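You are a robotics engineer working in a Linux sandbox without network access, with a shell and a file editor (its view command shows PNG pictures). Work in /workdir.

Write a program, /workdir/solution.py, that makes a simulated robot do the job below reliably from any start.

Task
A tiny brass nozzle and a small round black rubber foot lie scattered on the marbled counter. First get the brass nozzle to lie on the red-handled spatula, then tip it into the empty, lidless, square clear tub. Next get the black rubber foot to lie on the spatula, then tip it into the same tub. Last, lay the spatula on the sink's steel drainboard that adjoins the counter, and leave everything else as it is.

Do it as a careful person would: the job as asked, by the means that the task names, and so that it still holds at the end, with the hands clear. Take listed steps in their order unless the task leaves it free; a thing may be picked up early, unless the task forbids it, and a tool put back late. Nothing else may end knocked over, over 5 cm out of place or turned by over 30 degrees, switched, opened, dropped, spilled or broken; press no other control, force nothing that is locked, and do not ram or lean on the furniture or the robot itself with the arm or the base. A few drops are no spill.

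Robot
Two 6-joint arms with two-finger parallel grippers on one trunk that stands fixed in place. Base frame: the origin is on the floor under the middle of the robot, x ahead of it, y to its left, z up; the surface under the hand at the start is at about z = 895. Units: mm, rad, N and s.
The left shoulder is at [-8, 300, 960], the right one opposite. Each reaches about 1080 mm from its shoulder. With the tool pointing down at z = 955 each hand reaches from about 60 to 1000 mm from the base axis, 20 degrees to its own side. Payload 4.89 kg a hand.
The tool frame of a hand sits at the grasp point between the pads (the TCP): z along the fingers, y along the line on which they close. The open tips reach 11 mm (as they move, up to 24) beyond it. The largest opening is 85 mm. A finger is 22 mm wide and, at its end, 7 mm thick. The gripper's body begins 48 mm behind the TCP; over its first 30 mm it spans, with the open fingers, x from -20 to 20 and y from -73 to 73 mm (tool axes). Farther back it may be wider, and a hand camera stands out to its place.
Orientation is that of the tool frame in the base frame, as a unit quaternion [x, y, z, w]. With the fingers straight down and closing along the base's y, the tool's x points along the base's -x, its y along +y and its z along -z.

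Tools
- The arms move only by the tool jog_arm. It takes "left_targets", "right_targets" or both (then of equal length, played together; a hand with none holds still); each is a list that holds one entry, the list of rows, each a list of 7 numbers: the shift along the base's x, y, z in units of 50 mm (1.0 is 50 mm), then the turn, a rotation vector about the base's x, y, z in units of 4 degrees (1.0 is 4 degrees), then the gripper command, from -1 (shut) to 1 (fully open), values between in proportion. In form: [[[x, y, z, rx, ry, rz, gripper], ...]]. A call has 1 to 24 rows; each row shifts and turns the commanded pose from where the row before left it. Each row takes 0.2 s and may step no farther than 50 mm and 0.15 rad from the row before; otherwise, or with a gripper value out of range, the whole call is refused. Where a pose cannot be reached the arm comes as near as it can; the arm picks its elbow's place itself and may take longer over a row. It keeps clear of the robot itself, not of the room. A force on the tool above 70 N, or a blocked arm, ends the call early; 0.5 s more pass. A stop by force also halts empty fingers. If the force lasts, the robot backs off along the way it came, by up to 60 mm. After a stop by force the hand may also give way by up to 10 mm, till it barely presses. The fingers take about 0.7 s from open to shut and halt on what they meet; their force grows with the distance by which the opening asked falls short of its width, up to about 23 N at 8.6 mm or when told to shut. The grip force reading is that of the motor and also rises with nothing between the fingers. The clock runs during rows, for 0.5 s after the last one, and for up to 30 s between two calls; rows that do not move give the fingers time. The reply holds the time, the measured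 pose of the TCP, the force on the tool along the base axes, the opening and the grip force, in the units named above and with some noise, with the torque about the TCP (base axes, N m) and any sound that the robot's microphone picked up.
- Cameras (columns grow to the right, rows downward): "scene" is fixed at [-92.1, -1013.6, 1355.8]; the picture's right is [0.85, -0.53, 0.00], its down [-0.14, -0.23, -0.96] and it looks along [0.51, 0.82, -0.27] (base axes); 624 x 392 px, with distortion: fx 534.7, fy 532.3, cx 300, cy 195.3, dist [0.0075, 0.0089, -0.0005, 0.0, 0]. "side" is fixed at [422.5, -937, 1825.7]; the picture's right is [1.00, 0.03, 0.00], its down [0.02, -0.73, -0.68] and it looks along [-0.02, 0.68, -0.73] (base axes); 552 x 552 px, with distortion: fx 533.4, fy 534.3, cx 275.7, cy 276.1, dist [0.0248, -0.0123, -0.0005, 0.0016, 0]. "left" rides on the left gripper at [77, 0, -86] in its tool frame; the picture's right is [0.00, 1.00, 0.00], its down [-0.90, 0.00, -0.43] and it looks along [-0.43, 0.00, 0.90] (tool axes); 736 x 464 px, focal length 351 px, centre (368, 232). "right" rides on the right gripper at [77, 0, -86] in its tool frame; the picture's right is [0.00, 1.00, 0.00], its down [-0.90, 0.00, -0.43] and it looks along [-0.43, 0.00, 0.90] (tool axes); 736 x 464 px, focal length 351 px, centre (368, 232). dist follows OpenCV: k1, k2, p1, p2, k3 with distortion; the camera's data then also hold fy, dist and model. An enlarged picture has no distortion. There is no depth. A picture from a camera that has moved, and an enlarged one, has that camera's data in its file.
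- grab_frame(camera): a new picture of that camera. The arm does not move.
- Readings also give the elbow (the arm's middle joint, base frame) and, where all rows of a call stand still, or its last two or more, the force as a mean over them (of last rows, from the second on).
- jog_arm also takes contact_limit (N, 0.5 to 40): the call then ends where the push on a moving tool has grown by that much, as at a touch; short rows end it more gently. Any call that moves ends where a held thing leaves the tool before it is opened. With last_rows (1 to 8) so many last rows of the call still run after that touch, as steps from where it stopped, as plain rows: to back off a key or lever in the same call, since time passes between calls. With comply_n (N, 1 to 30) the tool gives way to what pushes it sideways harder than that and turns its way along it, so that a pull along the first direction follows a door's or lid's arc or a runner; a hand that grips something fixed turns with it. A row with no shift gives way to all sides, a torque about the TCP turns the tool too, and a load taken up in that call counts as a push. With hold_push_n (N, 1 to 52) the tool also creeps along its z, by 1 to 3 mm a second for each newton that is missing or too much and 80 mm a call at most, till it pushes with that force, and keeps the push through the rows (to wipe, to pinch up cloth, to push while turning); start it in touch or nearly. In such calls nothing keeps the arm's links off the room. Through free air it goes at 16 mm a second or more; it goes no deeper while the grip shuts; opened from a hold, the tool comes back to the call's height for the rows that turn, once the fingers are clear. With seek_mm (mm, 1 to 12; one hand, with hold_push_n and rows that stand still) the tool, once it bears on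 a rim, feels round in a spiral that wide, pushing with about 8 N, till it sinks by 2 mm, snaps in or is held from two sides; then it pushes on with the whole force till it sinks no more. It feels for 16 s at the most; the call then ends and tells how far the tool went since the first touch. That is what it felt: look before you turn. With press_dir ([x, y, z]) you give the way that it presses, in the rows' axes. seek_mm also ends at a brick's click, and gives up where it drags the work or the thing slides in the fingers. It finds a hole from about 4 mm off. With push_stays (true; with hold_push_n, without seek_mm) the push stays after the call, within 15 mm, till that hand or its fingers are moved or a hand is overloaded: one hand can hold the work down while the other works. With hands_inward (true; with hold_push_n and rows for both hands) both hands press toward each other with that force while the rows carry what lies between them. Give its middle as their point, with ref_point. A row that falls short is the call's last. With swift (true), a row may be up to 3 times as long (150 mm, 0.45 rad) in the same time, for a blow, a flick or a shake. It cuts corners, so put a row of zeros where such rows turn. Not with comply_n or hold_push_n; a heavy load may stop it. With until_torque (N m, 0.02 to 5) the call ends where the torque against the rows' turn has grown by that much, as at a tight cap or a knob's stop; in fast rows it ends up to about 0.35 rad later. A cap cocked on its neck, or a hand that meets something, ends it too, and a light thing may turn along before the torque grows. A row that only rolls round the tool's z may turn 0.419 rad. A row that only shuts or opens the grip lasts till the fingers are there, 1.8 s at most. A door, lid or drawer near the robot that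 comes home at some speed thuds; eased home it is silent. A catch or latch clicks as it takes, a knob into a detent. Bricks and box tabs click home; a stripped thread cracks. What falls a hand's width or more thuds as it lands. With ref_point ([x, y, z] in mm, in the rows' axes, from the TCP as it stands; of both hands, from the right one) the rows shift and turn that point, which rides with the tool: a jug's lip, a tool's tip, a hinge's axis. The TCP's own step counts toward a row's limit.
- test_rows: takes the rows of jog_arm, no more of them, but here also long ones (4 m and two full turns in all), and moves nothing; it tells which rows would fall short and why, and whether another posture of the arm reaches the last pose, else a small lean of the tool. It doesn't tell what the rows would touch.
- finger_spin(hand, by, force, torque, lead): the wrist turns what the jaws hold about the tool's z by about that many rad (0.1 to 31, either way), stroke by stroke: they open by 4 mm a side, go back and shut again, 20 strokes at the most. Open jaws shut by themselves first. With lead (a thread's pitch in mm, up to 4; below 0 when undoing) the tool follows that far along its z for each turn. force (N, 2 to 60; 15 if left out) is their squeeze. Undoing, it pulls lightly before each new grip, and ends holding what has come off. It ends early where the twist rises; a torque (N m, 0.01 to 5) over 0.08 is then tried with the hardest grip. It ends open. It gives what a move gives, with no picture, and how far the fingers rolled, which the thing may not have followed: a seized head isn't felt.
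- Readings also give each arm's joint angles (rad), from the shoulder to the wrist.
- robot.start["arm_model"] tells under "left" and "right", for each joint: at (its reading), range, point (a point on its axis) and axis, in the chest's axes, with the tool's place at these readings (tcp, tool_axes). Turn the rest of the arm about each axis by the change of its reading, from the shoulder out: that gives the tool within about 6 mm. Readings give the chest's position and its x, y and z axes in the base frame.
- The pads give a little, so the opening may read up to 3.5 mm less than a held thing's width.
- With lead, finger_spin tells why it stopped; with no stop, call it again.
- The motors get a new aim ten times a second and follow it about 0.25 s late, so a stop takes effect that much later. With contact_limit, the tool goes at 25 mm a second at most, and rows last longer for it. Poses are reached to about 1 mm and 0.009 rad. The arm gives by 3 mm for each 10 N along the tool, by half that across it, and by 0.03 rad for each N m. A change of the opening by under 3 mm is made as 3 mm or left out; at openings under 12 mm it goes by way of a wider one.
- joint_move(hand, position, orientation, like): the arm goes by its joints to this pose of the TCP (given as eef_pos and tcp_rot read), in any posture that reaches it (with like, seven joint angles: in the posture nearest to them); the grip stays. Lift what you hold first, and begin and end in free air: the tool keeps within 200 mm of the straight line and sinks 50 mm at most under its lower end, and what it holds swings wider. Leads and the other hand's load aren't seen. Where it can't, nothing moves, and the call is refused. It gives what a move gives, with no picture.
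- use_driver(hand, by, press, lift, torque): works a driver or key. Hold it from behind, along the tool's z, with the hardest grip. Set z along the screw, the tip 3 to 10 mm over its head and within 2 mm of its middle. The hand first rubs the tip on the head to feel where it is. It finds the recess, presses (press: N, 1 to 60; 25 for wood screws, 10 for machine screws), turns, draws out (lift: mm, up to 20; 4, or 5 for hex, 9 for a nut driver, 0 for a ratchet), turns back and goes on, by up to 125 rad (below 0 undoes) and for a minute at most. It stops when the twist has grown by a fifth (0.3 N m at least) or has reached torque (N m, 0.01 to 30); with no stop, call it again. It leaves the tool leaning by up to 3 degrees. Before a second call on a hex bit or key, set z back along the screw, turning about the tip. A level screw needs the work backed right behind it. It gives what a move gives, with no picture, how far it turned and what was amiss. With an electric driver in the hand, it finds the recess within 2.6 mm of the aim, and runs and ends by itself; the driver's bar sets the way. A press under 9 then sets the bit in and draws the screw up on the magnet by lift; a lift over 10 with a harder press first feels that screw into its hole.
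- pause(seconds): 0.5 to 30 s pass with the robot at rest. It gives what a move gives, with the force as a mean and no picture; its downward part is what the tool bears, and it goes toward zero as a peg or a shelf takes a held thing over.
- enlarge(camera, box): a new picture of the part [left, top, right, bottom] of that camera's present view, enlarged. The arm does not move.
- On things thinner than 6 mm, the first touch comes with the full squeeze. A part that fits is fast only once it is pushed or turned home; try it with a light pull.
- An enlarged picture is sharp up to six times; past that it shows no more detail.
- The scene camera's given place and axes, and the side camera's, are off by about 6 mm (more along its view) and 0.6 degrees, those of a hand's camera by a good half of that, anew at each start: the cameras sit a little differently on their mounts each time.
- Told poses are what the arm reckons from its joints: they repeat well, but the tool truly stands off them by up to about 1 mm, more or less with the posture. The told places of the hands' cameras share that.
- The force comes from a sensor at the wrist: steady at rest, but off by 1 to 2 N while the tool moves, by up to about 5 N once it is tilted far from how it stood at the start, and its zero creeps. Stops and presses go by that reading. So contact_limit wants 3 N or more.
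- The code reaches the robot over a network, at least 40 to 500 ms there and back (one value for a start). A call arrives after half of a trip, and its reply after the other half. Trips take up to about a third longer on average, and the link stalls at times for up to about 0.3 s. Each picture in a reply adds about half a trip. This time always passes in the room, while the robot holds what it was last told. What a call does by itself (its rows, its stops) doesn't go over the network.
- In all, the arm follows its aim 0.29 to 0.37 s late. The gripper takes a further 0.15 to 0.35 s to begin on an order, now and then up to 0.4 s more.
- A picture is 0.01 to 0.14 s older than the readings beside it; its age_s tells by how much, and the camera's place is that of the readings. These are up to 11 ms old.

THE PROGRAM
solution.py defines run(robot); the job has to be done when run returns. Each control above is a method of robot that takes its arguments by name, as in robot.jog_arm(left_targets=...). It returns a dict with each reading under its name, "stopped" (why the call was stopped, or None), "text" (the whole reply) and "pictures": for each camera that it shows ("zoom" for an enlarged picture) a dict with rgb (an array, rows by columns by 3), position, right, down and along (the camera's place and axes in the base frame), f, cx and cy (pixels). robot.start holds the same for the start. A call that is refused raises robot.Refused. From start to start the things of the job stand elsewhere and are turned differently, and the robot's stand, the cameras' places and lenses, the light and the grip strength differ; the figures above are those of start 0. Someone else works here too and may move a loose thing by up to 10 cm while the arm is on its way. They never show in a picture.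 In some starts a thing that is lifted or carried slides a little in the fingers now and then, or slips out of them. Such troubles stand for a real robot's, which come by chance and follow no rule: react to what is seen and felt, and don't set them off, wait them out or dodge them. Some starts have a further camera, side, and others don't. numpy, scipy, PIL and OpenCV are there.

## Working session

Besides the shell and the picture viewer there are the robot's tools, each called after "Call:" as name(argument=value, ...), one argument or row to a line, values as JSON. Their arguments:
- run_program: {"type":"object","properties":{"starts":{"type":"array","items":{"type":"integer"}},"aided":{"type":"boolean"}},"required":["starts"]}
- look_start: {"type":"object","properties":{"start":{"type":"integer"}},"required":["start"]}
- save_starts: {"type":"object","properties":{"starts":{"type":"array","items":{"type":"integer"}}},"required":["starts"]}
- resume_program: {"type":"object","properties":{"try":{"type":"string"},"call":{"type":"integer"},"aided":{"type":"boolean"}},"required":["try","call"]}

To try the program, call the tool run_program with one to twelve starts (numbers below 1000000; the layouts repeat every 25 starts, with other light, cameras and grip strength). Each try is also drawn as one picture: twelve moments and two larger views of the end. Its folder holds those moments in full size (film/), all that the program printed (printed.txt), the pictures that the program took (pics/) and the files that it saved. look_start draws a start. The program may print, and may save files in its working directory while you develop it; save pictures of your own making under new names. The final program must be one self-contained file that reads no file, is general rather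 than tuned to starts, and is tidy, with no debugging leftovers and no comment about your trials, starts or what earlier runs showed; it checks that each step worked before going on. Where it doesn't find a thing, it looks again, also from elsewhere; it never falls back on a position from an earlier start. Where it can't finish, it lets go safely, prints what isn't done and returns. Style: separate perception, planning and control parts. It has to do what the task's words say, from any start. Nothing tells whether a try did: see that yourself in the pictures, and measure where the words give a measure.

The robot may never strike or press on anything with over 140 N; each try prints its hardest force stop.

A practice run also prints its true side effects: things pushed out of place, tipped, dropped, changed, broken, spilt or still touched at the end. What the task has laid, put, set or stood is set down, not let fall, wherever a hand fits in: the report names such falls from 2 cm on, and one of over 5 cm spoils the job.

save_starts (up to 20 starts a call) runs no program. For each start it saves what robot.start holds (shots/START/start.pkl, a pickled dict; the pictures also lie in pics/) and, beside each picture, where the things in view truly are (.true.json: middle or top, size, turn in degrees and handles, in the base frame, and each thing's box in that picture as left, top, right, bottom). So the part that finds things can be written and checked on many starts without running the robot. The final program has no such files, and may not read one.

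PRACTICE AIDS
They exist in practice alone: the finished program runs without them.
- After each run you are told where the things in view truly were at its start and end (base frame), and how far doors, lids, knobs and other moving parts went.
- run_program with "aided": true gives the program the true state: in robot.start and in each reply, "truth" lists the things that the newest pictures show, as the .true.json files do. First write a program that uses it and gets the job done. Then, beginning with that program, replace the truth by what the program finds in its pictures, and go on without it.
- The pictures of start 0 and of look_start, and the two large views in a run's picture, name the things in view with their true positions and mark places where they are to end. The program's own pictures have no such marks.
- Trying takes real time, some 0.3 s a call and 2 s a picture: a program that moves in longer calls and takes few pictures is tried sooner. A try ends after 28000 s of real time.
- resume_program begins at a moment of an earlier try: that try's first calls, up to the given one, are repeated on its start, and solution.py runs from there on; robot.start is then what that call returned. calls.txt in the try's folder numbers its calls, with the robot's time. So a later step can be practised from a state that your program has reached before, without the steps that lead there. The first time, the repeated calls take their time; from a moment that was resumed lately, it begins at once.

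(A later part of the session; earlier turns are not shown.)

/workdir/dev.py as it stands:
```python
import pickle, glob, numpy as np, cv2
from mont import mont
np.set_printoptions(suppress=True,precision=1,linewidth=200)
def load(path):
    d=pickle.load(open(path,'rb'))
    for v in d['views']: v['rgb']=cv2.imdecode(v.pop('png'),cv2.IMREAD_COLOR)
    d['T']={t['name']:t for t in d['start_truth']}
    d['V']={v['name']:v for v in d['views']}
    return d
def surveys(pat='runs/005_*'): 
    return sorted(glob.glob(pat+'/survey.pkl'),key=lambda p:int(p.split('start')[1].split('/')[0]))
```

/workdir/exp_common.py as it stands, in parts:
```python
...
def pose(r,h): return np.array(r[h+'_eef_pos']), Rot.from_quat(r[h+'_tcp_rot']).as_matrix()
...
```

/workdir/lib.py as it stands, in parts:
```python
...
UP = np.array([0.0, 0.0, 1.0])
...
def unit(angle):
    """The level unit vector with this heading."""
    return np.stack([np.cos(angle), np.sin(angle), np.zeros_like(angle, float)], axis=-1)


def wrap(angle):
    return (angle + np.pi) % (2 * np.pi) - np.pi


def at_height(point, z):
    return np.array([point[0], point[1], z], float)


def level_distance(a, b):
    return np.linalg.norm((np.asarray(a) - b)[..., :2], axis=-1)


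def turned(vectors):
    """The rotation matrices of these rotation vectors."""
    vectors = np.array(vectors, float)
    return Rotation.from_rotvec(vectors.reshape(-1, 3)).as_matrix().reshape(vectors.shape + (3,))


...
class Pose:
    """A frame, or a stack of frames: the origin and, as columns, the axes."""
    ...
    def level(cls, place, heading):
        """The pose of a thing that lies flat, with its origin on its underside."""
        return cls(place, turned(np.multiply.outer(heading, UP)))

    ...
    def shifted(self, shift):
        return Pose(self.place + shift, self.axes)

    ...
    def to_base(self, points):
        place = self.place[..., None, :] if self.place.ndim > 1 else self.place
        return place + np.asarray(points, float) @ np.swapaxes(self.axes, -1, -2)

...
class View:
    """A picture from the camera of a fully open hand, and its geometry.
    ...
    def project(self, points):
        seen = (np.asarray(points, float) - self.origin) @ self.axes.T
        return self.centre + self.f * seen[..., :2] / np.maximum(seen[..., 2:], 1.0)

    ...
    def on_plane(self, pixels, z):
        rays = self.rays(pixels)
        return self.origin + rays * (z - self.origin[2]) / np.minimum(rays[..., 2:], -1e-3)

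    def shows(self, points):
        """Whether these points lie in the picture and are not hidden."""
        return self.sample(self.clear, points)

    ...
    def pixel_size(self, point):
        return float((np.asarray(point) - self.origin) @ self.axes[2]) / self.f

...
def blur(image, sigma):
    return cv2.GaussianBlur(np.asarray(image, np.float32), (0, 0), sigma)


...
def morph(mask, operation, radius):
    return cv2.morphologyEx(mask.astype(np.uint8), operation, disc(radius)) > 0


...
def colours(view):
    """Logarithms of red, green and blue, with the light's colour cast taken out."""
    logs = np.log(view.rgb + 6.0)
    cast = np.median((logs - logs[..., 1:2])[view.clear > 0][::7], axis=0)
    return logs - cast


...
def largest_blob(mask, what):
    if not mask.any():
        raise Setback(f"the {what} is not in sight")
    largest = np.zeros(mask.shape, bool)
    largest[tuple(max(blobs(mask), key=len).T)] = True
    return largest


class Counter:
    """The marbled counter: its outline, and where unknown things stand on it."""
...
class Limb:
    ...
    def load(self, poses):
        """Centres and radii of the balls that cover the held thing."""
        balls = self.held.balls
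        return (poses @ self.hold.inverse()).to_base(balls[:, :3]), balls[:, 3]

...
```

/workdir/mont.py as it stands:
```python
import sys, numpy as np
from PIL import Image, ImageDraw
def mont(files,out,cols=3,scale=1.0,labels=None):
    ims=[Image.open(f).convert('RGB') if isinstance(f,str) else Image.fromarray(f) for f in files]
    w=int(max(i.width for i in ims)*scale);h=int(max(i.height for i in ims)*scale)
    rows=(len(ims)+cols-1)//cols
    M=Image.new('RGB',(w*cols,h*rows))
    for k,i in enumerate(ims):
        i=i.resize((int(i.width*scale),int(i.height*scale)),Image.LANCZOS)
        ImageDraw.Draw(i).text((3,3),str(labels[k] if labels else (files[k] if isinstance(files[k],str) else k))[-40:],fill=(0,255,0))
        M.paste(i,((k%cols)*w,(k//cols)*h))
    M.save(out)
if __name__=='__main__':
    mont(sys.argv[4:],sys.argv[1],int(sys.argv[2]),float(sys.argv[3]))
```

View /workdir/tmp/a.png

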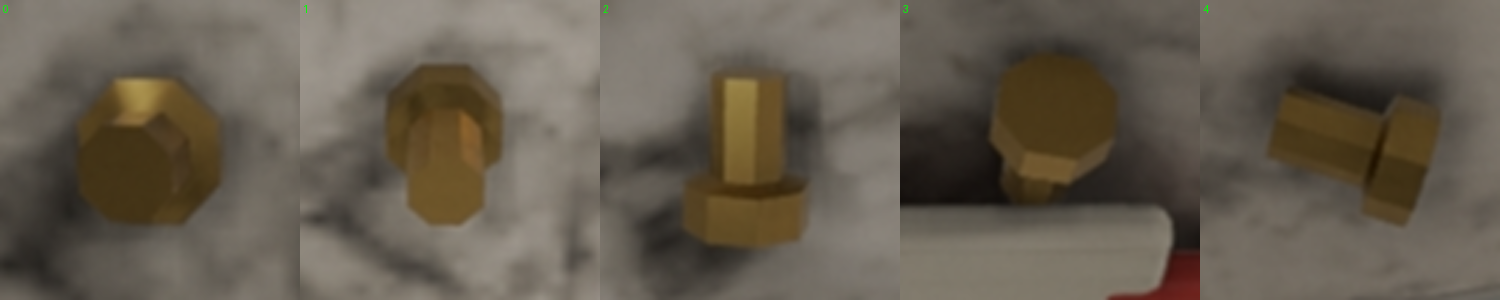

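```bash
cd /workdir; python3 - <<'EOF'
import json,glob,re,collections
seen={}
for s in range(25):
  for f in glob.glob(f'shots/{s}/pics/*.true.json'):
    for x in json.load(open(f))['things']:
        if x['name'] in('spray jet','rubber foot','rubber spatula'): seen.setdefault(x['name'],set()).add(tuple(x['size']))
print(seen)
c=collections.Counter()
for f in glob.glob('runs/0*/log.txt'):
    S=set()
    for l in open(f):
        for k,v in re.findall(r'([NF])\[(-?\s*\d+\s+-?\d+\s+-?\d+\s+-?\d+\s+-?\d+)\]',l.split('|')[-1]):
            v=list(map(int,v.split()))
            if v[2]<915: S.add((k,v[2],v[4]))
    c.update(S)
print(sorted((k,n) for k,n in c.items() if n>2))
EOF
cat > t_noz_data.py <<'EOF'
import pickle
from dev import *
from lib import *
out=[]
for path in sum([surveys(f'runs/{r}_*') for r in ('008','009','012','014','015')],[]):
    d=load(path); vs=[v for v in d['views'] if v['hand']=='right']; mount=vs[-1].get('mount')
    if mount is None: continue
    for v in vs[9:]:
        t=v['truth']
        if 'N' not in t or t['N'][2]>916 or v['tcp'][0][2]>1100: continue
        V=View(v,'right',v['tcp'][1],mount)
        if V.shows(t['N'][None,:3])[0] and level_distance(v['tcp'][0],t['N'][:3])<45:
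            out.append((v,mount,t['N'],path))
pickle.dump(out,open('tmp/noz.pkl','wb')); print(len(out),sum(o[2][4]>50 for o in out))
EOF
python3 t_noz_data.py
```

```text
{'spray jet': {(18.0, 18.0, 22.0)}, 'rubber spatula': {(255.0, 52.0, 9.0)}, 'rubber foot': {(28.0, 28.0, 14.0)}}
[(('F', 902, 0), 70), (('F', 902, 1), 20), (('F', 902, 2), 9), (('F', 906, 0), 17), (('F', 906, 180), 3), (('F', 910, 0), 39), (('F', 910, 1), 23), (('F', 910, 2), 6), (('F', 910, 120), 13), (('N', 903, 103), 6), (('N', 906, 0), 70), (('N', 906, 1), 30), (('N', 907, 102), 3), (('N', 907, 103), 42), (('N', 910, 0), 8), (('N', 911, 103), 4), (('N', 914, 0), 54), (('N', 914, 1), 14)]
292 33
```

```bash
cd /workdir; cat > t_part_data.py <<'EOF'
import pickle
from dev import *
from lib import *
out=[]
for path in sum([surveys(f'runs/{r}_*') for r in ('008','009','012','014','015')],[]):
    d=load(path); vs=[v for v in d['views'] if v['hand']=='right']; mount=vs[-1].get('mount')
    if mount is None: continue
    for v in vs[9:]:
      for k,H in (('N',11),('F',7)):
        t=v['truth']
        if k not in t or t[k][2]>916: continue
        intub=level_distance(t['T'][:3],t[k][:3])<85
        if v['tcp'][0][2]>(1150 if intub else 1100) or (intub and t[k][4]<50): continue
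        V=View(v,'right',v['tcp'][1],mount)
        if V.shows(t[k][None,:3]+[[0,0,0],[15,0,0],[-15,0,0],[0,15,0],[0,-15,0]]).all() and level_distance(v['tcp'][0],t[k][:3])<(150 if intub else 45):
            out.append((k,v,mount,t[k],path,intub))
pickle.dump(out,open('tmp/parts.pkl','wb'))
import collections; print(collections.Counter((o[0],o[3][4]>50,o[5]) for o in out))
EOF
python3 t_part_data.py
cat > tmp/att_draft.py <<'EOF'
SHAPES={'N':(9.0,6.0,5.3,22.0),'F':(14.0,5.0,8.8,14.0)}
def stance(shape,kind):
    R,t,r,L=shape
    if kind=='stem': return Pose(np.zeros(3),np.eye(3))
    if kind=='flange': return Pose(L*UP,turned([0,np.pi,0]))
    tilt=np.arctan2(L-t,R-r)
    return Pose([0,0,r*np.sin(tilt)],turned([0,-tilt,0]))
def silhouette(view,shape,pose,corner,size,S=1):
    R,t,r,L=shape; ring=unit(np.linspace(0,2*np.pi,16,endpoint=False))*0.96
    m=np.zeros(size,np.uint8)
    for rad,zs in ((r,(0,L-t)),(R,(L-t,L))):
        px=(view.project(pose.to_base(np.concatenate([rad*ring+z*UP for z in zs])))-corner+0.5)*S-0.5
        cv2.fillConvexPoly(m,cv2.convexHull((px*16).round().astype(np.int32)),1,shift=4)
    return m>0
def evidence(k,view,place,S=3):
    c=view.project(place); h=int(26/view.pixel_size(place)); corner=c.round()-h
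    def crop(im): return cv2.resize(cv2.getRectSubPix(im.astype(np.float32),(2*h+1,)*2,tuple(map(float,c.round()))),None,fx=S,fy=S,interpolation=cv2.INTER_LINEAR)
    if k=='N':
        logs=colours(view); e=crop(logs[...,1]-logs[...,2]); m=e>0.4*np.percentile(e,96)
    else:
        e=crop(np.log(view.rgb.max(axis=2)+6)); lo,hi=np.percentile(e,[5,70]); m=e<lo+0.35*(hi-lo)
    m=ndimage.binary_fill_holes(morph(m,cv2.MORPH_OPEN,1.5*S/view.pixel_size(place)))
    if not m.any(): return None,corner
    return largest_blob(m,''),corner
def fit(k,view,ground,m,corner,shape=None,S=3,hs=np.radians(np.arange(0,360,10))):
    shape=shape or SHAPES[k]; res=[]
    mid=lambda m: view.on_plane((np.argwhere(m).mean(0)[::-1]+0.5)/S-0.5+corner,ground+8)
    c=mid(m)
    for kind,h in [('stem',0.),('flange',0.)]+[('side',h) for h in hs]:
        P=Pose.level(at_height(c,ground),h)@stance(shape,kind)
        P=P.shifted(at_height(c-P.to_base(shape[3]/2*UP),0))
        P=P.shifted(c-mid(silhouette(view,shape,P,corner,m.shape,S)))
        s=silhouette(view,shape,P,corner,m.shape,S)
        res.append(((s&m).sum()/(s|m).sum(),kind,h,P,s))
    return res
EOF
cat > t_att.py <<'EOF'
import pickle,sys
from dev import *
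from lib import *
exec(open('tmp/att_draft.py').read())
D=pickle.load(open('tmp/parts.pkl','rb')); rng=np.random.default_rng(0); ims=[]
for k in 'NF':
  for top in (False,True):
    items=[o for o in D if o[0]==k and (o[3][4]>50)==top]
    items=[items[i] for i in rng.permutation(len(items))[:(40 if top else 70)]]; rows=[]
    for _,v,mount,t,path,intub in items:
        V=View(v,'right',v['tcp'][1],mount); ground=899. if intub else (903. if t[2]-(903 if top and k=='N' else 906 if top or k=='N' else 902)>5 else 895.)
        m,corner=evidence(k,V,t[:3])
        if m is None: continue
        r=fit(k,V,ground,m,corner); st=max(r[:2],key=lambda x:x[0]); sd=max(r[2:],key=lambda x:x[0])
        opp=max(x[0] for x in r[2:] if abs(wrap(x[2]-sd[2]))>0.8)
        rows.append((st[0],sd[0],opp,V.pixel_size(t[:3]),t[4],intub))
        if len(rows)<=12:
            h=m.shape[0]//3; im=cv2.resize(cv2.getRectSubPix(v['rgb'],(h,h),tuple(map(float,corner+h//2))),m.shape,interpolation=cv2.INTER_CUBIC)
            s=max(st,sd,key=lambda x:x[0])[4]; im[m&~morph(m,cv2.MORPH_ERODE,1)]=(0,255,0); im[s&~morph(s,cv2.MORPH_ERODE,1)]=(255,0,0)
            ims.append(cv2.resize(im,(160,160),interpolation=cv2.INTER_AREA))
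    rows=np.array(rows); np.set_printoptions(precision=2)
    print(k,top,len(rows),'stand',np.percentile(rows[:,0],[0,10,50,100]),'side',np.percentile(rows[:,1],[0,10,50,100]),'side-stand',np.sort(rows[:,1]-rows[:,0])[[0,1,2,3,-4,-3,-2,-1]],'opp',np.percentile(rows[:,1]-rows[:,2],[0,10,50]))
mont(ims,'tmp/a.png',12)
EOF
time python3 t_att.py
```

```text
Counter({('N', np.False_, np.False_): 233, ('N', np.True_, np.True_): 217, ('F', np.False_, np.False_): 156, ('F', np.True_, np.True_): 60, ('N', np.True_, np.False_): 29})
N False 70 stand [0.61 0.87 0.91 0.95] side [0.53 0.59 0.62 0.86] side-stand [-0.32 -0.32 -0.32 -0.32 -0.07 -0.07 -0.07 -0.05] opp [0.   0.03 0.05]
N True 40 stand [0.2  0.51 0.6  0.79] side [0.24 0.5  0.88 0.96] side-stand [-0.01 -0.    0.    0.    0.32  0.37  0.38  0.4 ] opp [0.   0.01 0.27]
F False 70 stand [0.4  0.87 0.91 0.95] side [0.58 0.84 0.89 0.91] side-stand [-0.09 -0.08 -0.08 -0.08  0.02  0.02  0.02  0.18] opp [0. 0. 0.]
F True 40 stand [0.36 0.57 0.61 0.96] side [0.44 0.66 0.71 0.88] side-stand [-0.08 -0.08 -0.07  0.07  0.12  0.13  0.14  0.16] opp [0.01 0.01 0.02]
real	0m15.100s
user	0m14.017s
sys	0m1.201s
```

View /workdir/tmp/a.png

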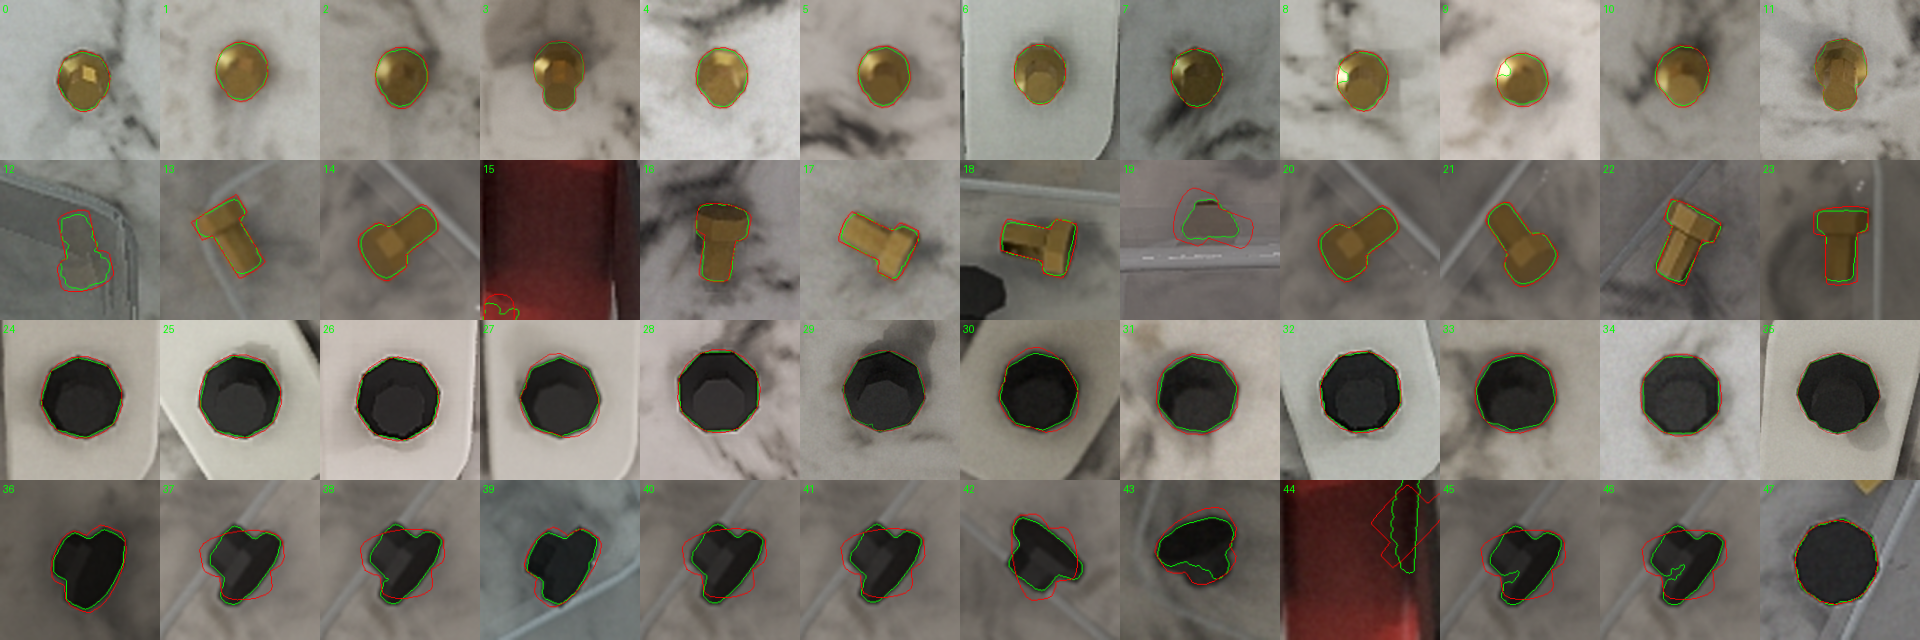

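```bash
cd /workdir; cat > t_att2.py <<'EOF'
import pickle,sys
from dev import *
from lib import *
exec(open('tmp/att_draft.py').read())
D=pickle.load(open('tmp/parts.pkl','rb')); np.set_printoptions(precision=2)
for k,shapes in (('F',[(14,t,r,14) for t in (2.5,3.5,4.5) for r in (6.5,7.5,8.5)]),('N',[(9,t,r,22) for t in (5,6,7) for r in (4.5,5,5.5)])):
    items=[]
    for _,v,mount,t,path,intub in [o for o in D if o[0]==k and 50<o[3][4]<150][::(2 if k=='F' else 8)]:
        V=View(v,'right',v['tcp'][1],mount); m,c=evidence(k,V,t[:3])
        if m is not None: items.append((V,m,c,899. if intub else 895.))
    for sh in shapes:
        sc=[max(x[0] for x in fit(k,V,g,m,c,sh)[2:]) for V,m,c,g in items]
        print(k,sh,round(180-np.degrees(np.arctan2(sh[3]-sh[1],sh[0]-sh[2]))),np.percentile(sc,[25,50,75,90]))
EOF
python3 t_att2.py
```

```text
F (14, 2.5, 6.5, 14) 123 [0.74 0.75 0.9  0.93]
F (14, 2.5, 7.5, 14) 119 [0.75 0.76 0.92 0.93]
F (14, 2.5, 8.5, 14) 116 [0.74 0.75 0.89 0.91]
F (14, 3.5, 6.5, 14) 126 [0.72 0.73 0.86 0.9 ]
F (14, 3.5, 7.5, 14) 122 [0.73 0.74 0.89 0.92]
F (14, 3.5, 8.5, 14) 118 [0.73 0.75 0.89 0.91]
F (14, 4.5, 6.5, 14) 128 [0.69 0.7  0.83 0.88]
F (14, 4.5, 7.5, 14) 124 [0.71 0.72 0.85 0.89]
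F (14, 4.5, 8.5, 14) 120 [0.71 0.73 0.86 0.9 ]
N (9, 5, 4.5, 22) 105 [0.78 0.86 0.88 0.91]
N (9, 5, 5, 22) 103 [0.78 0.88 0.89 0.9 ]
N (9, 5, 5.5, 22) 102 [0.77 0.85 0.87 0.9 ]
N (9, 6, 4.5, 22) 106 [0.77 0.85 0.88 0.9 ]
N (9, 6, 5, 22) 104 [0.77 0.87 0.9  0.91]
N (9, 6, 5.5, 22) 102 [0.76 0.86 0.88 0.91]
N (9, 7, 4.5, 22) 107 [0.75 0.84 0.87 0.88]
N (9, 7, 5, 22) 105 [0.75 0.86 0.89 0.9 ]
N (9, 7, 5.5, 22) 103 [0.74 0.85 0.88 0.91]
```

```bash
cd /workdir; sed -i "s/SHAPES=.*/SHAPES={'N':(9.0,6.0,5.2,22.0),'F':(14.0,2.8,7.6,14.0)}/" tmp/att_draft.py; cat > t_att3.py <<'EOF'
import pickle,sys
from dev import *
from lib import *
exec(open('tmp/att_draft.py').read())
D=pickle.load(open('tmp/parts.pkl','rb')); np.set_printoptions(precision=2); seen=set(); ims=[]; lab=[]
for k,v,mount,t,path,intub in D:
    if k!='F' or t[4]<50 or path in seen: continue
    seen.add(path); V=View(v,'right',v['tcp'][1],mount); m,corner=evidence(k,V,t[:3])
    r=fit(k,V,899.,m,corner); st=max(r[:2],key=lambda x:x[0]); sd=max(r[2:],key=lambda x:x[0])
    h=m.shape[0]//3; im=cv2.resize(cv2.getRectSubPix(v['rgb'],(h,h),tuple(map(float,corner+h//2))),m.shape,interpolation=cv2.INTER_CUBIC)
    im=(255*(im/255.)**0.6).astype(np.uint8)
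    s=max(st,sd,key=lambda x:x[0])[4]; im[m&~morph(m,cv2.MORPH_ERODE,1)]=(0,255,0); im[s&~morph(s,cv2.MORPH_ERODE,1)]=(255,0,0)
    ims.append(cv2.resize(im,(220,220))); lab.append(f"{path[5:16]} z{t[2]:.0f} t{t[4]:.0f} {st[0]:.2f} {sd[0]:.2f}")
mont(ims,'tmp/a.png',7,labels=lab)
EOF
python3 t_att3.py
```

```text
(no output)
```

View /workdir/tmp/a.png

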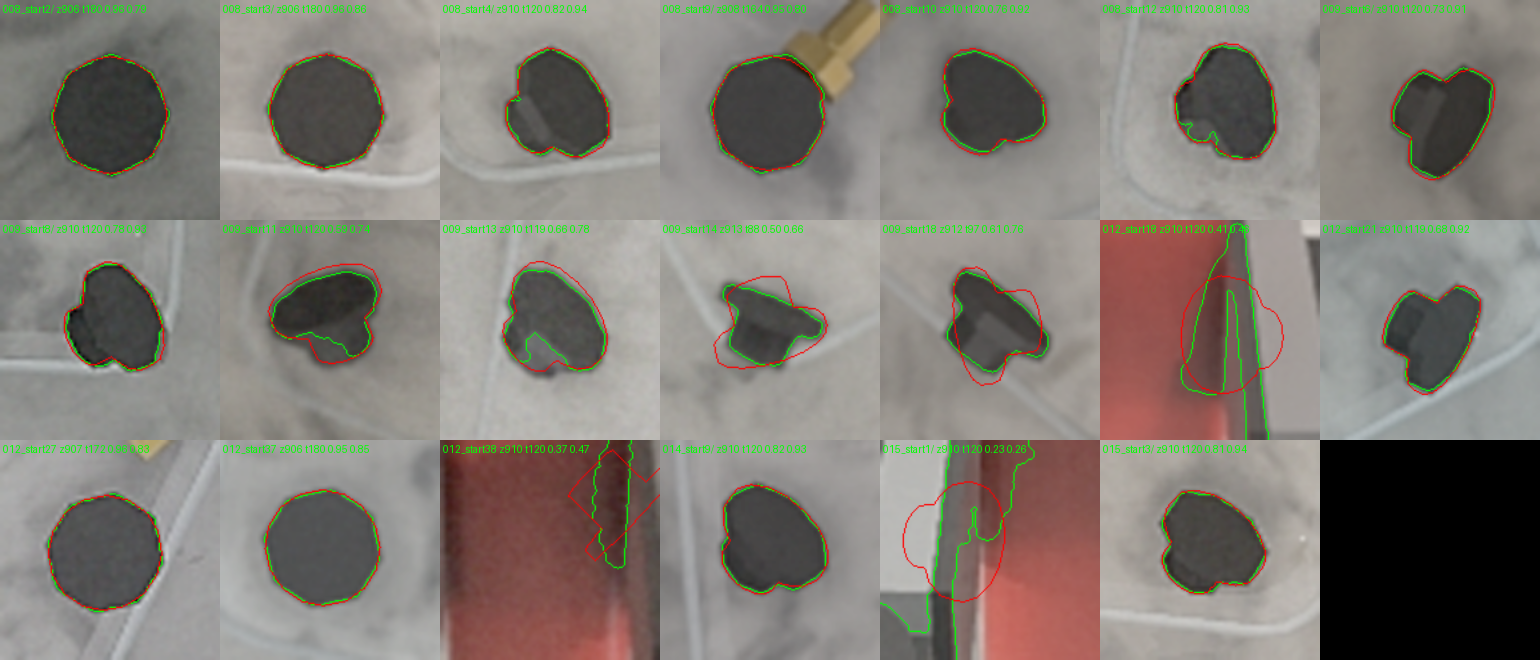

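```bash
cd /workdir; cat > t_blade2.py <<'EOF'
import pickle,numpy as np
from lib import *
np.set_printoptions(precision=2,suppress=True,linewidth=200)
D=pickle.load(open('tmp/blades.pkl','rb'))
def old(shade,shown,white):
    detail=np.abs(blur(shade,1.0)-ndimage.median_filter(shade,11))[shown]
    return -np.log(np.percentile(detail,60)/0.008+0.1)-4*max(white-np.median(shade[shown])-0.25,0)
def new(q,size):
    def f(shade,shown,white):
        detail=np.abs(blur(shade,1.0)-ndimage.median_filter(shade,11))
        keep=shown&~morph(shade<np.percentile(shade[shown],70)-0.45,cv2.MORPH_DILATE,size)
        if keep.sum()<100: keep=shown
        return -np.log(np.percentile(detail[keep],q)/0.008+0.1)-4*max(white-np.median(shade[keep])-0.25,0)
    return f
for name,f in (('old',old),('60/3',new(60,3)),('60/4',new(60,4)),('75/4',new(75,4))):
    sc=[f(*d[1:4]) for d in D]; print(name)
    for kind in ('blade','loaded','butt'):
        for board in (False,True):
            x=[s for s,d in zip(sc,D) if d[0]==kind and d[7]==board]
            if x: print('  ',kind,board,len(x),np.percentile(x,[0,1,5,25,50,75,95,99,100]))
    pairs={}
    for s,d in zip(sc,D): pairs.setdefault(d[5:7],{})[d[0]]=s
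    for kind in ('blade','loaded'):
        print('   diff',kind,np.sort([p[kind]-p['butt'] for p in pairs.values() if kind in p and 'butt' in p])[:10])
EOF
python3 t_blade2.py
```

```text
old
   blade False 566 [-0.82  0.3   0.52  0.77  0.93  1.26  1.5   1.56  1.6 ]
   blade True 31 [0.69 0.7  0.72 0.9  1.07 1.27 1.48 1.51 1.52]
   loaded False 182 [-2.04 -1.9  -1.79 -1.5  -1.2  -0.77 -0.25 -0.02  0.24]
   butt False 417 [-6.38 -5.2  -2.45 -1.58 -1.31 -1.   -0.67 -0.3  -0.17]
   butt True 10 [-0.45 -0.43 -0.32 -0.1   0.06  0.16  0.37  0.42  0.43]
   diff blade [0.44 0.72 0.79 0.86 0.86 0.91 1.01 1.03 1.11 1.11]
   diff loaded [-0.75 -0.73 -0.67 -0.64 -0.64 -0.55 -0.52 -0.47 -0.44 -0.37]
60/3
   blade False 566 [-0.82  0.39  0.58  0.78  0.94  1.26  1.5   1.56  1.6 ]
   blade True 31 [0.69 0.7  0.74 0.92 1.07 1.27 1.48 1.51 1.52]
   loaded False 182 [-0.73 -0.56 -0.34 -0.09  0.09  0.28  0.58  0.66  0.85]
   butt False 417 [-6.38 -4.85 -1.83 -1.17 -0.94 -0.81 -0.54 -0.14  0.01]
   butt True 10 [-0.22 -0.21 -0.19  0.01  0.15  0.17  0.37  0.42  0.43]
   diff blade [0.59 0.69 0.72 0.76 0.84 0.85 0.93 0.97 1.01 1.03]
   diff loaded [0.46 0.47 0.68 0.71 0.73 0.74 0.75 0.76 0.79 0.81]
60/4
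   blade False 566 [-0.82  0.39  0.58  0.78  0.94  1.26  1.5   1.56  1.6 ]
   blade True 31 [0.69 0.71 0.74 0.92 1.07 1.27 1.48 1.51 1.52]
   loaded False 182 [-0.59 -0.43 -0.22  0.06  0.25  0.41  0.74  0.83  0.87]
   butt False 417 [-6.38 -4.77 -1.82 -1.1  -0.88 -0.7  -0.51 -0.13  0.05]
   butt True 10 [-0.15 -0.15 -0.13  0.01  0.16  0.18  0.37  0.42  0.43]
   diff blade [0.61 0.69 0.72 0.77 0.84 0.84 0.89 0.91 0.94 1.03]
   diff loaded [0.54 0.6  0.75 0.81 0.84 0.85 0.86 0.87 0.87 0.89]
75/4
   blade False 566 [-1.4   0.09  0.25  0.52  0.68  1.02  1.3   1.37  1.43]
   blade True 31 [0.45 0.46 0.49 0.69 0.8  1.04 1.25 1.32 1.34]
   loaded False 182 [-1.01 -0.73 -0.58 -0.3  -0.12  0.04  0.42  0.53  0.57]
   butt False 417 [-6.74 -5.08 -2.14 -1.63 -1.46 -1.2  -0.95 -0.47 -0.31]
   butt True 10 [-0.5  -0.49 -0.47 -0.26 -0.15 -0.1   0.05  0.11  0.12]
   diff blade [0.71 0.75 0.81 0.81 0.86 0.91 0.95 1.01 1.14 1.31]
   diff loaded [0.46 0.59 0.76 0.77 0.8  0.81 0.85 0.89 0.9  0.92]
```

```bash
cd /workdir && wc -l src/* && cat build.sh drop.sh && cat src/p0_head.py src/p1_view.py
```

```text
   46 src/dev_drop.py
   57 src/dev_tail.py
  142 src/p0_head.py
  209 src/p1_view.py
  276 src/p2_find.py
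  194 src/p3_counter.py
  488 src/p4_plan.py
  140 src/p5_control.py
  236 src/p6_job.py
 1788 total
#!/bin/bash
cd /workdir
cat src/p[0-6]_*.py > lib.py
if [ "$1" = dev ]; then cat lib.py src/dev_tail.py > solution.py; else cp lib.py solution.py; fi
#!/bin/bash
# drop.sh "kinds" look seed
cd /workdir; ./build.sh dev
(echo "DROP_KINDS = '$1'.split(); DROP_LOOK = $2; DROP_SEED = $3"; cat src/dev_drop.py) >> solution.py
"""Tip the brass nozzle and the rubber foot into the clear tub with the spatula.

The right hand does the work: it sets each part on the spatula's blade, takes
the handle, tips the part into the tub and at last lays the spatula on the
drainboard.  The left hand only lends its camera.  Units are mm, rad and N,
in the robot's base frame.

After some shared geometry come perception, planning, control and the job.
"""
import itertools
from dataclasses import dataclass, replace

import cv2
import numpy as np
from scipy import ndimage, optimize, stats
from scipy.spatial.transform import Rotation

UP = np.array([0.0, 0.0, 1.0])
NOMINAL_COUNTER_Z = 895.0
DRAINBOARD_DEPTH = 23.0

# The spatula, measured along its axis from the middle of the red handle.
HANDLE_LENGTH, HANDLE_WIDTH, HANDLE_HEIGHT = 174.0, 17.0, 9.0
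BLADE_ROOT, BLADE_TIP, BLADE_WIDTH, BLADE_HEIGHT = 79.0, 163.0, 52.0, 8.0
LOAD_POINT = np.array([124.0, 0.0, BLADE_HEIGHT])

# The tub: half sizes of its rim's outer lip, of its opening and of its floor.
TUB_HEIGHT, TUB_CORNER = 125.0, 21.0
TUB_LIP = np.array([80.5, 70.5])
TUB_OPENING = np.array([73.5, 63.5])
TUB_FLOOR = np.array([63.0, 53.0])

FULLY_OPEN = 85.0


class Setback(Exception):
    """A step did not work out; the job looks again and goes on from what it sees."""


def unit(angle):
    """The level unit vector with this heading."""
    return np.stack([np.cos(angle), np.sin(angle), np.zeros_like(angle, float)], axis=-1)


def wrap(angle):
    return (angle + np.pi) % (2 * np.pi) - np.pi


def at_height(point, z):
    return np.array([point[0], point[1], z], float)


def level_distance(a, b):
    return np.linalg.norm((np.asarray(a) - b)[..., :2], axis=-1)


def turned(vectors):
    """The rotation matrices of these rotation vectors."""
    vectors = np.array(vectors, float)
    return Rotation.from_rotvec(vectors.reshape(-1, 3)).as_matrix().reshape(vectors.shape + (3,))


def combinations(*choices):
    """All combinations of the choices, as one array for each of them."""
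    return np.array(list(itertools.product(*choices)), float).T


class Pose:
    """A frame, or a stack of frames: the origin and, as columns, the axes."""

    def __init__(self, place, axes):
        shape = np.broadcast_shapes(np.shape(place)[:-1], np.shape(axes)[:-2])
        self.place = np.array(np.broadcast_to(place, shape + (3,)), float)
        self.axes = np.array(np.broadcast_to(axes, shape + (3, 3)), float)

    @classmethod
    def level(cls, place, heading):
        """The pose of a thing that lies flat, with its origin on its underside."""
        return cls(place, turned(np.multiply.outer(heading, UP)))

    @property
    def heading(self):
        return np.arctan2(self.axes[..., 1, 0], self.axes[..., 0, 0])

    def __getitem__(self, index):
        return Pose(self.place[index], self.axes[index])

    def __matmul__(self, other):
        return Pose(self.place + (self.axes @ other.place[..., None])[..., 0],
                    self.axes @ other.axes)

    def inverse(self):
        axes = np.swapaxes(self.axes, -1, -2)
        return Pose(-(axes @ self.place[..., None])[..., 0], axes)

    def shifted(self, shift):
        return Pose(self.place + shift, self.axes)

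    def raised(self, height):
        return self.shifted(np.multiply.outer(height, UP))

    def backed(self, distance):
        """A hand's pose drawn back along its fingers."""
        return self.shifted(-distance * self.axes[..., 2])

    def to_base(self, points):
        place = self.place[..., None, :] if self.place.ndim > 1 else self.place
        return place + np.asarray(points, float) @ np.swapaxes(self.axes, -1, -2)

    def to_own(self, points):
        return (np.asarray(points, float) - self.place) @ self.axes


def spatula_balls():
    """Balls (x, y, z, radius) along the handle and round the blade."""
    handle = [(x, 0, HANDLE_HEIGHT / 2, 9) for x in np.linspace(-80, BLADE_ROOT, 12)]
    edge = BLADE_WIDTH / 2 - 4
    sides = [(x, y, BLADE_HEIGHT / 2, 5) for x in np.linspace(BLADE_ROOT + 4, BLADE_TIP - 4, 8)
             for y in (-edge, edge)]
    tip = [(BLADE_TIP - 4, y, BLADE_HEIGHT / 2, 5) for y in (-edge / 2, 0, edge / 2)]
    return np.array(handle + sides + tip, float)


@dataclass(frozen=True, eq=False)
class Thing:
    """One of the things that are handled.

    `balls` cover it, in its own frame.  The fingers come down with `opening`.
    `pinches` are tried in turn: the fingertips' height over its underside,
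    and the least and the greatest width that tell of a sound grip there.
    """
    name: str
    balls: np.ndarray
    opening: float
    pinches: tuple


NOZZLE = Thing("brass nozzle", np.array([[0.0, 0, 11, 12]]), 38.0, ((9.5, 7, 14), (1.0, 7, 26)))
FOOT = Thing("rubber foot", np.array([[0.0, 0, 7, 14]]), 46.0, ((7.0, 11, 31), (1.0, 7, 31)))
SPATULA = Thing("spatula", spatula_balls(), 34.0, ((0.7, 7, 22),))


# =============================================================================
# Perception
# =============================================================================

CAMERA_PLACE = np.array([77.0, 0.0, -86.0])
CAMERA_AXES = np.array([[0.0, 1.0, 0.0], [-0.9028, 0.0, -0.43], [-0.43, 0.0, 0.9028]])
CAMERA_F, CAMERA_CENTRE = 351.3, np.array([368.0, 232.0])
# Where the open gripper shows in its own camera's picture (left half, pixels).
GRIPPER_OUTLINE = np.array([
    [-40, 430], [20, 385], [120, 362], [150, 335], [195, 290], [222, 272], [262, 274],
    [270, 345], [240, 420], [245, 445], [368, 445], [368, 500], [-40, 500]], float)


@dataclass
class Grid:
    """A level raster: rows run along the base's x, columns along its y."""
    corner: np.ndarray
    shape: tuple
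    cell: float

    @classmethod
    def spanning(cls, low, high, cell):
        low, high = np.array(low[:2], float), np.array(high[:2], float)
        return cls(low, tuple(np.ceil((high - low) / cell).astype(int) + 1), cell)

    @classmethod
    def around(cls, point, radius, cell):
        return cls.spanning(np.array(point[:2]) - radius, np.array(point[:2]) + radius, cell)

    def place(self, index):
        return self.corner + np.asarray(index, float) * self.cell

    def index(self, points):
        return (np.asarray(points, float)[..., :2] - self.corner) / self.cell

    def cells(self, z):
        places = self.place(np.moveaxis(np.indices(self.shape), 0, -1))
        return np.dstack([places, np.full(self.shape, z)])

    def sample(self, raster, points):
        index = np.moveaxis(self.index(points), -1, 0)
        values = ndimage.map_coordinates(raster, index.reshape(2, -1), order=1, mode="nearest")
        return values.reshape(index.shape[1:])


SURVEY_GRID = Grid.spanning([150, -850], [950, 350], 2.0)


class View:
    """A picture from the camera of a fully open hand, and its geometry.

    `mount` is the error of the camera's mounting in the tool's axes: a shift
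    and a rotation vector.
    """

    def __init__(self, picture, side, tool_axes, mount):
        self.picture, self.side, self.tool_axes = picture, side, tool_axes
        self.rgb = np.asarray(picture["rgb"], np.float32)
        self.grey = self.rgb.mean(axis=2)
        self.f, self.centre = picture["f"], np.array([picture["cx"], picture["cy"]]) - 0.5
        self.told_axes = np.array([picture[k] for k in ("right", "down", "along")], float)
        self.clear = self._beside_gripper()
        self.set_mount(mount)

    def set_mount(self, mount):
        self.origin = np.asarray(self.picture["position"], float) + self.tool_axes @ mount[:3]
        self.axes = self.told_axes @ turned(self.tool_axes @ mount[3:]).T

    def _beside_gripper(self):
        clear = np.ones(self.grey.shape, np.uint8)
        for mirror in (1, -1):
            slopes = (GRIPPER_OUTLINE - CAMERA_CENTRE) * [mirror, 1] / CAMERA_F
            rays = np.c_[slopes, np.ones(len(slopes))] @ CAMERA_AXES @ self.tool_axes.T
            seen = rays @ self.told_axes.T
            pixels = self.centre + self.f * seen[:, :2] / np.maximum(seen[:, 2:], 0.05)
            cv2.fillPoly(clear, [pixels.round().astype(np.int32)], 0)
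        return clear

    def hide(self, centres, radii):
        """Mark what these balls cover in the picture as hidden."""
        for centre, radius in zip(centres, radii):
            size = self.pixel_size(centre)
            if size * self.f > radius:
                middle = np.clip(self.project(centre), -20000, 20000)
                cv2.circle(self.clear, tuple(map(int, middle)), int(radius / size), 0, -1)

    def project(self, points):
        seen = (np.asarray(points, float) - self.origin) @ self.axes.T
        return self.centre + self.f * seen[..., :2] / np.maximum(seen[..., 2:], 1.0)

    def rays(self, pixels):
        slopes = (np.asarray(pixels, float) - self.centre) / self.f
        return slopes @ self.axes[:2] + self.axes[2]

    def on_plane(self, pixels, z):
        rays = self.rays(pixels)
        return self.origin + rays * (z - self.origin[2]) / np.minimum(rays[..., 2:], -1e-3)

    def shows(self, points):
        """Whether these points lie in the picture and are not hidden."""
        return self.sample(self.clear, points)

    def sample(self, mask, points):
        """Whether these points show where the mask, which is as large as the picture, is set."""
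        pixels = self.project(points).reshape(-1, 2)
        inside = ndimage.map_coordinates(mask.astype(np.uint8), pixels.T[::-1], order=0, cval=0)
        return inside.reshape(np.shape(points)[:-1]) > 0

    def pixel_size(self, point):
        return float((np.asarray(point) - self.origin) @ self.axes[2]) / self.f

    def footprint(self, z):
        """A grid over the part of the plane z that the picture shows well."""
        return Grid.around(self.on_plane(self.centre, z), 400.0, 1.25)

    def rectify(self, image, grid, z):
        """The image as it lies on the level plane z, and where it is valid."""
        steps = np.array([[0, grid.cell, 0], [grid.cell, 0, 0],
                          at_height(grid.corner, z) - self.origin]).T
        lens = np.array([[self.f, 0, self.centre[0]], [0, self.f, self.centre[1]], [0, 0, 1]])
        homography, size = lens @ self.axes @ steps, grid.shape[::-1]
        flat = cv2.warpPerspective(image, homography, size, borderMode=cv2.BORDER_REPLICATE,
                                   flags=cv2.INTER_LINEAR | cv2.WARP_INVERSE_MAP)
        valid = cv2.warpPerspective(self.clear, homography, size,
                                    flags=cv2.INTER_NEAREST | cv2.WARP_INVERSE_MAP)
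        rows, columns = np.ogrid[:grid.shape[0], :grid.shape[1]]
        ahead = homography[2, 0] * columns + homography[2, 1] * rows + homography[2, 2] > 1.0
        return flat, (valid > 0) & ahead


def blur(image, sigma):
    return cv2.GaussianBlur(np.asarray(image, np.float32), (0, 0), sigma)


def disc(radius):
    return cv2.getStructuringElement(cv2.MORPH_ELLIPSE, (2 * int(round(radius)) + 1,) * 2)


def morph(mask, operation, radius):
    return cv2.morphologyEx(mask.astype(np.uint8), operation, disc(radius)) > 0


def texture(view, grid, z):
    """The fine pattern on the plane z, freed of shading and exposure."""
    flat, valid = view.rectify(np.log(view.grey + 8.0), grid, z)
    fine = blur(flat, 1.5 / grid.cell)
    return fine - blur(flat, 7.0 / grid.cell), morph(valid, cv2.MORPH_ERODE, 6.0 / grid.cell)


def peak_offset(before, peak, after):
    return 0.5 * (before - after) / min(before - 2 * peak + after, -1e-9)


def match_patches(first, second, grid, half=16, search=12):
    """Pairs of places at which two textures show the same patch of marble."""
    (image_a, valid_a), (image_b, valid_b) = first, second
    reach, pairs = half + search, []
    usable = ndimage.minimum_filter(valid_a & valid_b, 2 * half + 9, mode="constant")
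    for row in range(reach, grid.shape[0] - reach, half + 4):
        for column in range(reach, grid.shape[1] - reach, half + 4):
            if not usable[row, column]:
                continue
            patch = image_a[row - half:row + half + 1, column - half:column + half + 1]
            field = image_b[row - reach:row + reach + 1, column - reach:column + reach + 1]
            score = cv2.matchTemplate(field, patch, cv2.TM_CCOEFF_NORMED)
            i, j = np.unravel_index(score.argmax(), score.shape)
            if score[i, j] < 0.8 or not (0 < i < 2 * search and 0 < j < 2 * search):
                continue
            across, along = score[i - 1:i + 2, j], score[i, j - 1:j + 2]
            if score[i, j] - max(across[[0, 2]].mean(), along[[0, 2]].mean()) < 0.02:
                continue
            shift = np.array([i + peak_offset(*across), j + peak_offset(*along)]) - search
            pairs.append([grid.place([row, column]), grid.place([row, column] + shift)])
    return np.array(pairs).reshape(-1, 2, 2)


def calibrate(views, grid):
    """Each camera's mounting error and the counter's height, from the marble.

    They are chosen so that the pattern lies at the same place in all views.
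    """
    nominal = np.r_[np.zeros(12), NOMINAL_COUNTER_Z]
    spread = np.r_[([4.0] * 3 + [0.008] * 3) * 2, 0.1]

    def apply(trial):
        mounts = {"right": trial[:6], "left": trial[6:12]}
        for view in views:
            view.set_mount(mounts[view.side])
        return mounts, float(trial[12])

    def misfit(trial):
        _, z = apply(trial)
        gaps = [(a.on_plane(in_a, z) - b.on_plane(in_b, z))[:, :2].ravel()
                for a, in_a, b, in_b in matches]
        return np.concatenate(gaps + [(trial - nominal) / spread])

    state = nominal
    for _ in range(2):
        _, level = apply(state)
        textures = [texture(view, grid, level) for view in views]
        matches = []
        for (a, on_a), (b, on_b) in itertools.combinations(zip(views, textures), 2):
            pairs = match_patches(on_a, on_b, grid)
            points = np.concatenate([pairs, np.full((len(pairs), 2, 1), level)], axis=2)
            matches.append((a, a.project(points[:, 0]), b, b.project(points[:, 1])))
        state = optimize.least_squares(misfit, state, loss="soft_l1", x_scale=spread).x
    return apply(state)
```

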